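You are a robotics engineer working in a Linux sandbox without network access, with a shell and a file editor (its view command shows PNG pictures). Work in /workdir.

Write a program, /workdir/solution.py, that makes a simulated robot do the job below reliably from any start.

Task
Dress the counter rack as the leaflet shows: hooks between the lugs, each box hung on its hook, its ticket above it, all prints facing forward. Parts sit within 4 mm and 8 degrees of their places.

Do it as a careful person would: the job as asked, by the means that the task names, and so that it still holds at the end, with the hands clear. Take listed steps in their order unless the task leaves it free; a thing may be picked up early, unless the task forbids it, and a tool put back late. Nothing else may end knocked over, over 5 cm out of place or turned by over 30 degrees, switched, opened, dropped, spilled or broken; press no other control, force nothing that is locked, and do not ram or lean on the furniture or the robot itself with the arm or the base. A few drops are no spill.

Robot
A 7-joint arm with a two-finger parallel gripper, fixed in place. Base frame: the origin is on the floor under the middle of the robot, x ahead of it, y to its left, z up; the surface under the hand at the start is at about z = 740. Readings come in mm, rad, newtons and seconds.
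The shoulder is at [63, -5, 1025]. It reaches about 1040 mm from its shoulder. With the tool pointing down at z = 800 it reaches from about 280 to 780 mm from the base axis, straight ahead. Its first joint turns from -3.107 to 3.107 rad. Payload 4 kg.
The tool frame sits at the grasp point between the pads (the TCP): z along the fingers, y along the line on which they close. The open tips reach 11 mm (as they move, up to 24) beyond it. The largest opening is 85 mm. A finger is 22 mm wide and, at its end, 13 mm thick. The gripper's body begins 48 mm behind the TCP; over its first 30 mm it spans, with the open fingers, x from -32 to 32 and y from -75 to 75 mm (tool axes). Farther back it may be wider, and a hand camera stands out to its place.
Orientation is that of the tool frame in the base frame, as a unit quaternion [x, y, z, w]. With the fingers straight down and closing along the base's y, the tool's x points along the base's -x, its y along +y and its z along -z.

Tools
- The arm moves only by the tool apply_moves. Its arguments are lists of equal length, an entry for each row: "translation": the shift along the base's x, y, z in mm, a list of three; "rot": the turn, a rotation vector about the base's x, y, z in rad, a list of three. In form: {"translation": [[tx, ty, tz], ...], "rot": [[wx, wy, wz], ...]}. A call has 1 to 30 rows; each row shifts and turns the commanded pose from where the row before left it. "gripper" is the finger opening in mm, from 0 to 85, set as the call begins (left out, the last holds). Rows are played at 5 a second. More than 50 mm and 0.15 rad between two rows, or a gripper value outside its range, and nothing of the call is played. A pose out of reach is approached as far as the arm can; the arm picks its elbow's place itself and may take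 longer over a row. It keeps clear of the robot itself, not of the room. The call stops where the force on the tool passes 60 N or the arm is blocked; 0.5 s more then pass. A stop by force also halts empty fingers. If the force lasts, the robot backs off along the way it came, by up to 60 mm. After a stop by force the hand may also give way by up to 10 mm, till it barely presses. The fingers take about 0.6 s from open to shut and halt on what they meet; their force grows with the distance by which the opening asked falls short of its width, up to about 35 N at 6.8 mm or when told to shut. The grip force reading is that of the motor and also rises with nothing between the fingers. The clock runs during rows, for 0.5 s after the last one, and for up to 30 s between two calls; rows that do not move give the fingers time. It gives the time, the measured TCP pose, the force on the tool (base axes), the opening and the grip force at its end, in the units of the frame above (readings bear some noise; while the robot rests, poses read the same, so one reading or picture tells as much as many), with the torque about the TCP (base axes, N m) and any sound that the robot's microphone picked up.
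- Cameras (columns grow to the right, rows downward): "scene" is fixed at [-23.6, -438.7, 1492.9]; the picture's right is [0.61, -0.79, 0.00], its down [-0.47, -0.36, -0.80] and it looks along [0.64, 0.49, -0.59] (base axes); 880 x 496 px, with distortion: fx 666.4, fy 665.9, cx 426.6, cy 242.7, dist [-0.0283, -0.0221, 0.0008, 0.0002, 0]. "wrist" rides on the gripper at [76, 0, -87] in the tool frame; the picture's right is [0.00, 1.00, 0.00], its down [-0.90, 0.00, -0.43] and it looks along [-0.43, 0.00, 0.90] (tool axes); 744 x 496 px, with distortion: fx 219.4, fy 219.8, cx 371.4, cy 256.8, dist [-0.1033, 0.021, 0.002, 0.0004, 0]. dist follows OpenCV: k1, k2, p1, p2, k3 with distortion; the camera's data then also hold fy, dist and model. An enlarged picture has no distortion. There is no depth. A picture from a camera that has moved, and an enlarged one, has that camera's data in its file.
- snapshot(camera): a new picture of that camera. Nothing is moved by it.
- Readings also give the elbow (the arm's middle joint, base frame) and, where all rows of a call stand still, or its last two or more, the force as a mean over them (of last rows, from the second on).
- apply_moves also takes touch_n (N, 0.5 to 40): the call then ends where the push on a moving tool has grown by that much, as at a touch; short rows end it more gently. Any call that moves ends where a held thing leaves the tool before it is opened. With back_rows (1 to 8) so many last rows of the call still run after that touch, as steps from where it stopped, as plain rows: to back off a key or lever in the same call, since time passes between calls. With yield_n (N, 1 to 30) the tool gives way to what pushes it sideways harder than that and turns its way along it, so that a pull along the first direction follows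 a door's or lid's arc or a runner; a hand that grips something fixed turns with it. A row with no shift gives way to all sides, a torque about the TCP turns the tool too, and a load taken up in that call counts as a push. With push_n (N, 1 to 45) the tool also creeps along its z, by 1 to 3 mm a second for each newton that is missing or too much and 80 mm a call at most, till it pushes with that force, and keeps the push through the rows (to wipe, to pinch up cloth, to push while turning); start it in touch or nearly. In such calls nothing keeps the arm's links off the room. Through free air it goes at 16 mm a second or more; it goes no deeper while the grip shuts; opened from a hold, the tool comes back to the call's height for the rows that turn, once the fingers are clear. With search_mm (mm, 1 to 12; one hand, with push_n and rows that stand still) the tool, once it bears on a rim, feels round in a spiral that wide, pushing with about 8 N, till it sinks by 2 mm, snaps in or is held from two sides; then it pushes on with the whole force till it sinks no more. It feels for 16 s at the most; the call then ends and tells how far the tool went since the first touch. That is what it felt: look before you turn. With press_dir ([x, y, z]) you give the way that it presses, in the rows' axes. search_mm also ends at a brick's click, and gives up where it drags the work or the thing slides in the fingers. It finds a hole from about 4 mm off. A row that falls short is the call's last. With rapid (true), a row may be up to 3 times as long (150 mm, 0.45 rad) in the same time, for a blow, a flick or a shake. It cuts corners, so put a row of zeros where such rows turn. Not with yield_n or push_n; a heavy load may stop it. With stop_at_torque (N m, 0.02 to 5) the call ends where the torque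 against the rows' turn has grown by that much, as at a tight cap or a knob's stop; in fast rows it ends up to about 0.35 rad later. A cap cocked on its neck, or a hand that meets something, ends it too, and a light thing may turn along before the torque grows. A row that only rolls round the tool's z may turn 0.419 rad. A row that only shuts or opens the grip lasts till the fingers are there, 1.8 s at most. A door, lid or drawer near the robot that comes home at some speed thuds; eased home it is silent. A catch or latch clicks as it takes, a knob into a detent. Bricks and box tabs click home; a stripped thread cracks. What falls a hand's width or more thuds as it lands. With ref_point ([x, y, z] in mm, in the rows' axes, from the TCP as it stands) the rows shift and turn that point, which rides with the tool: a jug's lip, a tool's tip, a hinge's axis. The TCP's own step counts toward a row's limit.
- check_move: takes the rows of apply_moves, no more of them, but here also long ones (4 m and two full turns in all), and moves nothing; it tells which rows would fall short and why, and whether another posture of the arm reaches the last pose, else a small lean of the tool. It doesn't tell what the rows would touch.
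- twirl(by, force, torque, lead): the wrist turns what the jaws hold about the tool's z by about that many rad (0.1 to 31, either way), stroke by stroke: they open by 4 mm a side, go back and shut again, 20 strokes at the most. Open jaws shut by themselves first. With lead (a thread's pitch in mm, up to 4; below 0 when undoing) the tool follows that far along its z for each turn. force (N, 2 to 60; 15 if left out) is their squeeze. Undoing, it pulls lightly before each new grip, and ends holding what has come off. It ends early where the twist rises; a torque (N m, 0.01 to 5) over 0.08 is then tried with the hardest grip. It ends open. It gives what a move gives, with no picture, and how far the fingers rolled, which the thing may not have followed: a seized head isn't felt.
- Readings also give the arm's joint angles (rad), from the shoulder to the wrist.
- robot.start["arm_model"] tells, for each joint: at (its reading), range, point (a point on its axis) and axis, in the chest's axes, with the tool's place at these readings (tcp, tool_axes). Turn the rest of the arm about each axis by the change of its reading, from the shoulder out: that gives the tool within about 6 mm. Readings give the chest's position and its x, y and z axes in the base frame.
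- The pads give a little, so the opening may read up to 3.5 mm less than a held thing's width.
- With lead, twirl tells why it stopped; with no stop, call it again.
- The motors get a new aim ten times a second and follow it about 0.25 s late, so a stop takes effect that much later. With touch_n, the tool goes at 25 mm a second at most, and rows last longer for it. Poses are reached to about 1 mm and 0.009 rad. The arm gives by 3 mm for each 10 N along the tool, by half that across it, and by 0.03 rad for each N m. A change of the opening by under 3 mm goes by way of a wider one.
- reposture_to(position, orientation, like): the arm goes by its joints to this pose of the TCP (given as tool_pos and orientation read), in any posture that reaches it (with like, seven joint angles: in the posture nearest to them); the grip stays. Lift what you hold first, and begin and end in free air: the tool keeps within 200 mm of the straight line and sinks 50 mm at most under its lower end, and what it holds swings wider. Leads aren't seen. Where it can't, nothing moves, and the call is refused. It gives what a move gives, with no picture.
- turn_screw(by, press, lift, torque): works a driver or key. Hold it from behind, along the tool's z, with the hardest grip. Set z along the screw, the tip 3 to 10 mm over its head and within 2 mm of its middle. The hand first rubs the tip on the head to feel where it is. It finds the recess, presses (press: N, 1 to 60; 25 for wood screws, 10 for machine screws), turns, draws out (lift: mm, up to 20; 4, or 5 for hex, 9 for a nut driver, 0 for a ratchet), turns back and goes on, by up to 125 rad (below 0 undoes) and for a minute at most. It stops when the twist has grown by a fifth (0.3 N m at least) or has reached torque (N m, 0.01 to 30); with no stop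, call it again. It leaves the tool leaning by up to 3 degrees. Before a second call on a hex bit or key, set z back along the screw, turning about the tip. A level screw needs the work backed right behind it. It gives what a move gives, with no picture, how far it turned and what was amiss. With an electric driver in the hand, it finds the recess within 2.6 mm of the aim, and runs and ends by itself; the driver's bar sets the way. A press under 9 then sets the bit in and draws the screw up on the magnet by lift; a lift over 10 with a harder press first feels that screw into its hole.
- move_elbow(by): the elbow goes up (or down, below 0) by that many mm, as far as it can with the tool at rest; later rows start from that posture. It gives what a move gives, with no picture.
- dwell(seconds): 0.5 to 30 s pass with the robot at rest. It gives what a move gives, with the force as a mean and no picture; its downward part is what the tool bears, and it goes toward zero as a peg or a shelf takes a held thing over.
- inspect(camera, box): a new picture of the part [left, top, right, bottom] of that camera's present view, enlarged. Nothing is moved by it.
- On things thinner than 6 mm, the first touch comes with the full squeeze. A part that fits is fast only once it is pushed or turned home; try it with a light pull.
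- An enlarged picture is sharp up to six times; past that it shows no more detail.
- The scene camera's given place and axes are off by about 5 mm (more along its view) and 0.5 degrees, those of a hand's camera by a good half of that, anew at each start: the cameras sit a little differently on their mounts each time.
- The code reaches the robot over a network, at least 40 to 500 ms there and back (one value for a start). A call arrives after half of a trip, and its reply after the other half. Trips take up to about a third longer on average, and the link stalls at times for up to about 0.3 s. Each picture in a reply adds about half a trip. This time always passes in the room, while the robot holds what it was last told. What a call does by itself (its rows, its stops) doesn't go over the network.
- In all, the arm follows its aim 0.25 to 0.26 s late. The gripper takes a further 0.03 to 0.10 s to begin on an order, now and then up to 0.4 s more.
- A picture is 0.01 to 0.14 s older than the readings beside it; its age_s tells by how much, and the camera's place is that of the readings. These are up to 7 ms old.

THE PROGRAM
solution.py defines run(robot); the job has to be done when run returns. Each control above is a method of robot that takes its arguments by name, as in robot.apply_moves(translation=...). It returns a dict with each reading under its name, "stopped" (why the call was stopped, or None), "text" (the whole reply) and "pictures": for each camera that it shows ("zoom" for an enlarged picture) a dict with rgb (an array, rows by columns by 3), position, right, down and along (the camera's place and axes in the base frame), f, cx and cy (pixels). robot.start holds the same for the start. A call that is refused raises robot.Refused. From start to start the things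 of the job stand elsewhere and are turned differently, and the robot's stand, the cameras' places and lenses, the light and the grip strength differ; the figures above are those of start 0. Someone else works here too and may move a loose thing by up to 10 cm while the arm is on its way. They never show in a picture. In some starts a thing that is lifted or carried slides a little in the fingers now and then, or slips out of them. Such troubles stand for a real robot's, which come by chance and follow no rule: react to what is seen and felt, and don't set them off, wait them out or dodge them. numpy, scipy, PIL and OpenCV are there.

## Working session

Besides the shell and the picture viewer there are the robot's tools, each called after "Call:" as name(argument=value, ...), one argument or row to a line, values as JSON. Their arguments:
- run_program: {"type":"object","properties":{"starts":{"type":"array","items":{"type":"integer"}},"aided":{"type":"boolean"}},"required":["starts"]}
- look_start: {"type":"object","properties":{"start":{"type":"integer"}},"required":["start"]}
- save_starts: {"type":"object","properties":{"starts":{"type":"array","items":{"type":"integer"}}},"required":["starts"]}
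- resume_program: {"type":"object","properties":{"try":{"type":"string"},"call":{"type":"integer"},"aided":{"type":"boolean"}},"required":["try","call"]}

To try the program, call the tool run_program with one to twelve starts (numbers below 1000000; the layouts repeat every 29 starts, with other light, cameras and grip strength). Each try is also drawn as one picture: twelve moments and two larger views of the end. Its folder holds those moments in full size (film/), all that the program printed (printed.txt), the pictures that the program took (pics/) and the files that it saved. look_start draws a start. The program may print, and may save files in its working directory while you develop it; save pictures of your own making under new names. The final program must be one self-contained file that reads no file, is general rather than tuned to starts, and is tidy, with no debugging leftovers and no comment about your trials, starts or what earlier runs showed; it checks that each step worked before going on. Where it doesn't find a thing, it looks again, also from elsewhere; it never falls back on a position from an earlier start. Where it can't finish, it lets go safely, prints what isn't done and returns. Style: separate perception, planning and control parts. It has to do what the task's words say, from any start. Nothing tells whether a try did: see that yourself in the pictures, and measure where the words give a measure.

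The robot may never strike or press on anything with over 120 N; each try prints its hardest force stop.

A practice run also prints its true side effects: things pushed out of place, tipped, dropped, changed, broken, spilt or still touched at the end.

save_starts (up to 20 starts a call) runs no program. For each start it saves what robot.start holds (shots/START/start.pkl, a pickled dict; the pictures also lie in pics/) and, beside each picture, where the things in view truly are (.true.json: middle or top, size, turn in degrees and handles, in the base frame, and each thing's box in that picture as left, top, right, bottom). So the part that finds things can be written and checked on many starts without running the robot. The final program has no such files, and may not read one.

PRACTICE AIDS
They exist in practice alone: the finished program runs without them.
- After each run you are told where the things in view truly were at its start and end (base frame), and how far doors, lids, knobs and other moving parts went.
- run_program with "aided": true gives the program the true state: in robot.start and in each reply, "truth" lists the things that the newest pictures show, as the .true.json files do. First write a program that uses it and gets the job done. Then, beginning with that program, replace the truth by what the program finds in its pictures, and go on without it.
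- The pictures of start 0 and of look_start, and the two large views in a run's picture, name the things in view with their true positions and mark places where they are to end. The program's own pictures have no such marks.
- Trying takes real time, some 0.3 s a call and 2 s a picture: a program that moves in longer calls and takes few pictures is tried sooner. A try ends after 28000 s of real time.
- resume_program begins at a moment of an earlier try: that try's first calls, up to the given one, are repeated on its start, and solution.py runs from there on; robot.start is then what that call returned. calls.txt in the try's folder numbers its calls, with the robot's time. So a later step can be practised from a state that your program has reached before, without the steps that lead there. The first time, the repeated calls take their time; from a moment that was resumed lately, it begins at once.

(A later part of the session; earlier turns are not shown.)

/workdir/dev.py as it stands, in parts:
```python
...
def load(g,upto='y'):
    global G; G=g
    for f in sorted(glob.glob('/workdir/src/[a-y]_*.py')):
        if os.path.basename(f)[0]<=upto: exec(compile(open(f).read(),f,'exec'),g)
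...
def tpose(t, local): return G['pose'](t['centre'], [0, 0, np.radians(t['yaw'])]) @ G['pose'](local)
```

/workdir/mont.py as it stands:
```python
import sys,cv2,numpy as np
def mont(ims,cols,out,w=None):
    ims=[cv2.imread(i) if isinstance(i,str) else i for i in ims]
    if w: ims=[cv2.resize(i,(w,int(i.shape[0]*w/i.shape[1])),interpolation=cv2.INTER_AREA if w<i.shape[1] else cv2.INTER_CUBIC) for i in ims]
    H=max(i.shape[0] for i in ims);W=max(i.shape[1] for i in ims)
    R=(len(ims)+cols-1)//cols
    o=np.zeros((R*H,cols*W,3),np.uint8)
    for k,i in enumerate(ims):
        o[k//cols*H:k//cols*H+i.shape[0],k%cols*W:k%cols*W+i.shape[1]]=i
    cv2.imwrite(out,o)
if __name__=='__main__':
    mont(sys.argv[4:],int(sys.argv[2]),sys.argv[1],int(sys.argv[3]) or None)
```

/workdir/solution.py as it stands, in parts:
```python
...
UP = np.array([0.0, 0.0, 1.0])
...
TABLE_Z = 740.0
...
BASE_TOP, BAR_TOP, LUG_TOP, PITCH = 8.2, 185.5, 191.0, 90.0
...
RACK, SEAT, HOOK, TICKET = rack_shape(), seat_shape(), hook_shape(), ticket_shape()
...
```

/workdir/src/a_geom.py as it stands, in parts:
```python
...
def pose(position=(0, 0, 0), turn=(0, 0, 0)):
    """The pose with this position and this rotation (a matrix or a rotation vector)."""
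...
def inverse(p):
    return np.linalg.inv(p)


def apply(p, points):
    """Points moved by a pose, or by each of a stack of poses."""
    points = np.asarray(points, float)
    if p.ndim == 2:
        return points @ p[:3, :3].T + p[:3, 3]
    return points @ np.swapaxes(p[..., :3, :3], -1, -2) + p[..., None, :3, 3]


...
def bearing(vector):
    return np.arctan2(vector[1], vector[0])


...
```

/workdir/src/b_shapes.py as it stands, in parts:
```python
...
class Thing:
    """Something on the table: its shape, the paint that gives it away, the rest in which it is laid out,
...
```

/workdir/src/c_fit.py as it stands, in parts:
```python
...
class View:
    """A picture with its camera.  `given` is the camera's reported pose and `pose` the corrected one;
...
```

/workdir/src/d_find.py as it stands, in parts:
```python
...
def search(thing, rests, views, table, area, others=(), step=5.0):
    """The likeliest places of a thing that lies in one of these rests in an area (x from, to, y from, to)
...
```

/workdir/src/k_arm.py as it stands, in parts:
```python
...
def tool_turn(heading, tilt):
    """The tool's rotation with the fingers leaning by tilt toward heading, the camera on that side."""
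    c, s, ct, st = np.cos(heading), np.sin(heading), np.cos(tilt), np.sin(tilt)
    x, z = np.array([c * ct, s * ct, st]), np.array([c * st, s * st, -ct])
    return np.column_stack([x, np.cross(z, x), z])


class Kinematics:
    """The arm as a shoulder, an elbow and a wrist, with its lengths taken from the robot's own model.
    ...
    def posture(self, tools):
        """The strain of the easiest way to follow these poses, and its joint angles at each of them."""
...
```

```bash
cd /workdir && cat > tmp/k2.py <<'E'
import sys; sys.path.insert(0,'/workdir')
from dev import *; load(globals(),'k')
if not os.path.exists('tmp/racks.pkl'):
    R={}
    for s in range(29):
        d=pickle.load(open(f'shots/{s}/start.pkl','rb')); T=sum([json.load(open(f)) for f in glob.glob(f'shots/{s}/pics/*.true.json')],[])
        t=[t for t in T if t['name']=='counter rack']
        if t: R[s]=tpose(t[0],(0,22.5,-95)); continue
        th=Thing('rack',RACK,'yellow')
        r=search(th,[pose((0,68,0))],[View(d['pictures']['scene'])],pose((0,0,TABLE_Z)),(-1000,1000,-1000,1000),step=10.)[0].place
        R[s]=pose([*r[:2,3],740],bearing(r[:3,0])*UP)
    pickle.dump(R,open('tmp/racks.pkl','wb'))
R=pickle.load(open('tmp/racks.pkl','rb')); K=Kinematics(pickle.load(open('shots/0/start.pkl','rb')))
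for s,r in R.items():
    row=[]
    for x in (-90,0,90):
        best=(np.inf,0)
        for h in (0,np.pi):
            for tilt in np.radians([0,20,-20,40,-40,55]):
                Rm=tool_turn(h,tilt); g=pose(np.array([0,0,-12])-Rm[:,2]*24,Rm); seat=r@pose((x,0,BAR_TOP))
                st=K.posture([seat@pose((0,0,45))@g,seat@g])[0]+.3*abs(tilt)
                if st<best[0]: best=(round(st,2),round(np.degrees(tilt)))
        row.append(best)
    print(s,apply(inverse(r),K.shoulder)[:2].round(),[(float(a),b) for a,b in row])
E
python3 tmp/k2.py 2>&1 | tail -32;  cat /tmp/bash_jobs.1000/8d6f65a984b3/stdout | tail -n +29
```

```text
Traceback (most recent call last):
  File "/workdir/tmp/k2.py", line 6, in <module>
    d=pickle.load(open(f'shots/{s}/start.pkl','rb')); T=sum([json.load(open(f)) for f in glob.glob(f'shots/{s}/pics/*.true.json')],[])
                                                        ~~~^^^^^^^^^^^^^^^^^^^^^^^^^^^^^^^^^^^^^^^^^^^^^^^^^^^^^^^^^^^^^^^^^^^^^^^^^^^
TypeError: can only concatenate list (not "dict") to list
012_start0 [147. 146. 136.]
  red box       [ 1.06 -1.08  0.65] yaw 0 tilt 90/90 [0.99 0.82 0.74 0.71] 16.2s
  green box     [0.68 0.65 1.38] yaw 0 tilt 74/73 [0.8  0.56 0.49 0.48] 12.5s
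  blue box      [-0.27 -0.25 -0.26] yaw 0 tilt 88/90 [0.91 0.72 0.63 0.54] 14.1s
  red ticket    [-84.3   89.66  -4.15] yaw 30 tilt 90/83 [0.88 0.86 0.84 0.72] 7.4s
  green ticket  [ 0.62 -0.2   0.76] yaw -0 tilt 84/83 [0.8  0.77 0.75 0.74] 6.3s
  blue ticket   [ 0.64 -0.05  1.06] yaw -1 tilt 92/90 [0.92 0.64] 7.2s
  hook          [-111.67  -16.9     1.87] yaw 88 tilt 16/154 [0.84 0.78 0.78 0.77] 36.2s
  hook          [ 0.74  0.58 -0.08] yaw -0 tilt 89/90 [0.78 0.71 0.7  0.69] 27.8s
  hook          [-188.72  -60.5     2.38] yaw 3 tilt 6/154 [0.71 0.7  0.69 0.69] 28.1s
013_start9 [125. 131. 130.]
  red box       [-0.33  0.4  -0.5 ] yaw -180 tilt 91/90 [0.55 0.38 0.36 0.36] 15.6s
  green box     [-84.89 500.74  -3.1 ] yaw 89 tilt 78/72 [0.62 0.56 0.56 0.53] 11.5s
  blue box      [ 0.56  0.67 -1.46] yaw 1 tilt 5/5 [0.85 0.83 0.52 0.5 ] 11.8s
  red ticket    [-159.64  206.32   -3.55] yaw -37 tilt 88/90 [0.68 0.6  0.53] 4.5s
  green ticket  [-0.57  0.3   1.13] yaw 1 tilt 88/90 [0.87 0.68 0.61 0.6 ] 5.6s
  blue ticket   [ 0.59 -0.39 -0.26] yaw -0 tilt 91/90 [0.99 0.8  0.68 0.59] 4.5s
  hook          [-0.66 -0.61  0.77] yaw -0 tilt 90/90 [0.9  0.77 0.68 0.65] 27.8s
  hook          [218.02 100.34  35.68] yaw -101 tilt 150/90 [0.77 0.68 0.65 0.63] 27.1s
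  hook          [248.99 127.6   -8.17] yaw 78 tilt 147/90 [0.7  0.6  0.59 0.58] 27.3s
013_start10 [127. 127. 116.]
  red box       [-0.22  0.69  0.29] yaw -0 tilt 90/90 [0.87 0.63 0.53 0.5 ] 13.3s
  green box     [-0.1   0.81  0.41] yaw -0 tilt 91/90 [0.81 0.73 0.55 0.54] 13.3s
  blue box      [-0.53  1.07  0.3 ] yaw -0 tilt 102/101 [1.   0.75 0.65 0.57] 11.5s
  red ticket    [-1.28  0.24  0.83] yaw 0 tilt 92/90 [1.   0.89 0.83 0.71] 5.4s
  green ticket  [38.42 57.33 -2.23] yaw -65 tilt 83/90 [0.84 0.83 0.81 0.79] 4.9s
  blue ticket   [-0.57  0.51  0.75] yaw -0 tilt 93/90 [0.6  0.59 0.54 0.45] 4.4s
  hook          [0.19 1.37 0.08] yaw 0 tilt 91/90 [0.93 0.91 0.86 0.78] 25.8s
  hook          [0.16 1.06 1.55] yaw 164 tilt 90/90 [0.91 0.86 0.78 0.69] 24.7s
  hook          [-0.11  1.3   0.38] yaw 0 tilt 90/90 [0.86 0.69 0.68 0.66] 25.1s
013_start11 [116. 124. 124.]
  red box       [-107.01 -230.6   -20.68] yaw 162 tilt 95/90 [0.52 0.52 0.46 0.44] 12.8s
  green box     [  8.01   4.99 -15.89] yaw -4 tilt 106/95 [0.57 0.39 0.35 0.25] 9.2s
  blue box      [-0.01  0.18 -0.65] yaw 0 tilt 78/78 [0.83 0.74 0.55 0.54] 10.7s
  red ticket    [ 33.5   67.74 -28.97] yaw -35 tilt 85/76 [0.53 0.48 0.42] 4.3s
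  green ticket  [ 54.1  -48.24 -27.12] yaw -110 tilt 87/76 [0.82 0.75 0.56] 4.4s
  blue ticket   [ 0.9  -0.19 -0.36] yaw -1 tilt 89/90 [0.97 0.63 0.5 ] 5.1s
  hook          [ 0.06 -0.14  0.06] yaw 1 tilt 90/90 [0.89 0.84 0.83 0.82] 22.9s
  hook          [-118.61  -57.78  -34.08] yaw -110 tilt 36/90 [0.84 0.83 0.82 0.78] 22.0s
  hook          [ 0.46  0.99 -0.4 ] yaw 155 tilt 90/90 [0.64 0.59 0.55 0.49] 22.1s
```

```bash
cd /workdir && python3 - <<'E'
import cv2
i=cv2.imread('tmp/m.jpg'); cv2.imwrite('tmp/n.jpg',cv2.resize(i,None,fx=.8,fy=.8,interpolation=cv2.INTER_AREA))
E
sed -i "s/T=sum(\[json.load(open(f)) for f/T=sum([json.load(open(f))['things'] for f/" tmp/k2.py; python3 tmp/k2.py 2>&1 | tail -32
```

```text
0 [  29. -611.] [(0.0, 0), (0.0, 0), (0.0, 0)]
1 [-100. -648.] [(0.05, 0), (0.11, 0), (0.13, 20)]
2 [  37. -599.] [(0.0, 0), (0.0, 0), (0.0, 0)]
3 [ -13. -548.] [(0.0, 0), (0.0, 0), (0.0, 0)]
4 [ 235. -642.] [(0.21, 40), (0.14, 20), (0.11, 20)]
5 [  -5. -631.] [(0.01, 0), (0.0, 0), (0.01, 0)]
6 [-163. -598.] [(0.0, 0), (0.0, 0), (0.06, 0)]
7 [ 185. -581.] [(0.02, 0), (0.0, 0), (0.0, 0)]
8 [ -47. -650.] [(0.08, 0), (0.08, 0), (0.13, -20)]
9 [  78. -647.] [(0.12, -20), (0.08, 0), (0.04, 0)]
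10 [-174. -608.] [(0.0, 0), (0.0, 0), (0.1, 20)]
11 [  -8. -633.] [(0.01, 0), (0.0, 0), (0.02, 0)]
12 [   3. -698.] [(inf, 0), (inf, 0), (inf, 0)]
13 [  87. -599.] [(0.0, 0), (0.0, 0), (0.0, 0)]
14 [  96. -634.] [(0.1, -20), (0.02, 0), (0.0, 0)]
15 [  37. -599.] [(0.0, 0), (0.0, 0), (0.0, 0)]
16 [ 145. -617.] [(0.1, -20), (0.0, 0), (0.0, 0)]
17 [ 146. -631.] [(0.11, 20), (0.05, 0), (0.0, 0)]
18 [-163. -598.] [(0.0, 0), (0.0, 0), (0.06, 0)]
19 [ -63. -599.] [(0.0, 0), (0.0, 0), (0.0, 0)]
20 [ -65. -597.] [(0.0, 0), (0.0, 0), (0.0, 0)]
21 [  77. -787.] [(inf, 0), (inf, 0), (inf, 0)]
22 [ 145. -631.] [(0.11, 20), (0.05, 0), (0.0, 0)]
23 [  95. -630.] [(0.1, -20), (0.01, 0), (0.0, 0)]
24 [ 155. -633.] [(0.11, -20), (0.08, 0), (0.01, 0)]
25 [-114. -625.] [(0.0, 0), (0.0, 0), (0.1, 20)]
26 [-113. -548.] [(0.0, 0), (0.0, 0), (0.0, 0)]
27 [  67. -707.] [(1.19, 55), (inf, 0), (inf, 0)]
28 [-154. -598.] [(0.0, 0), (0.0, 0), (0.04, 0)]
```

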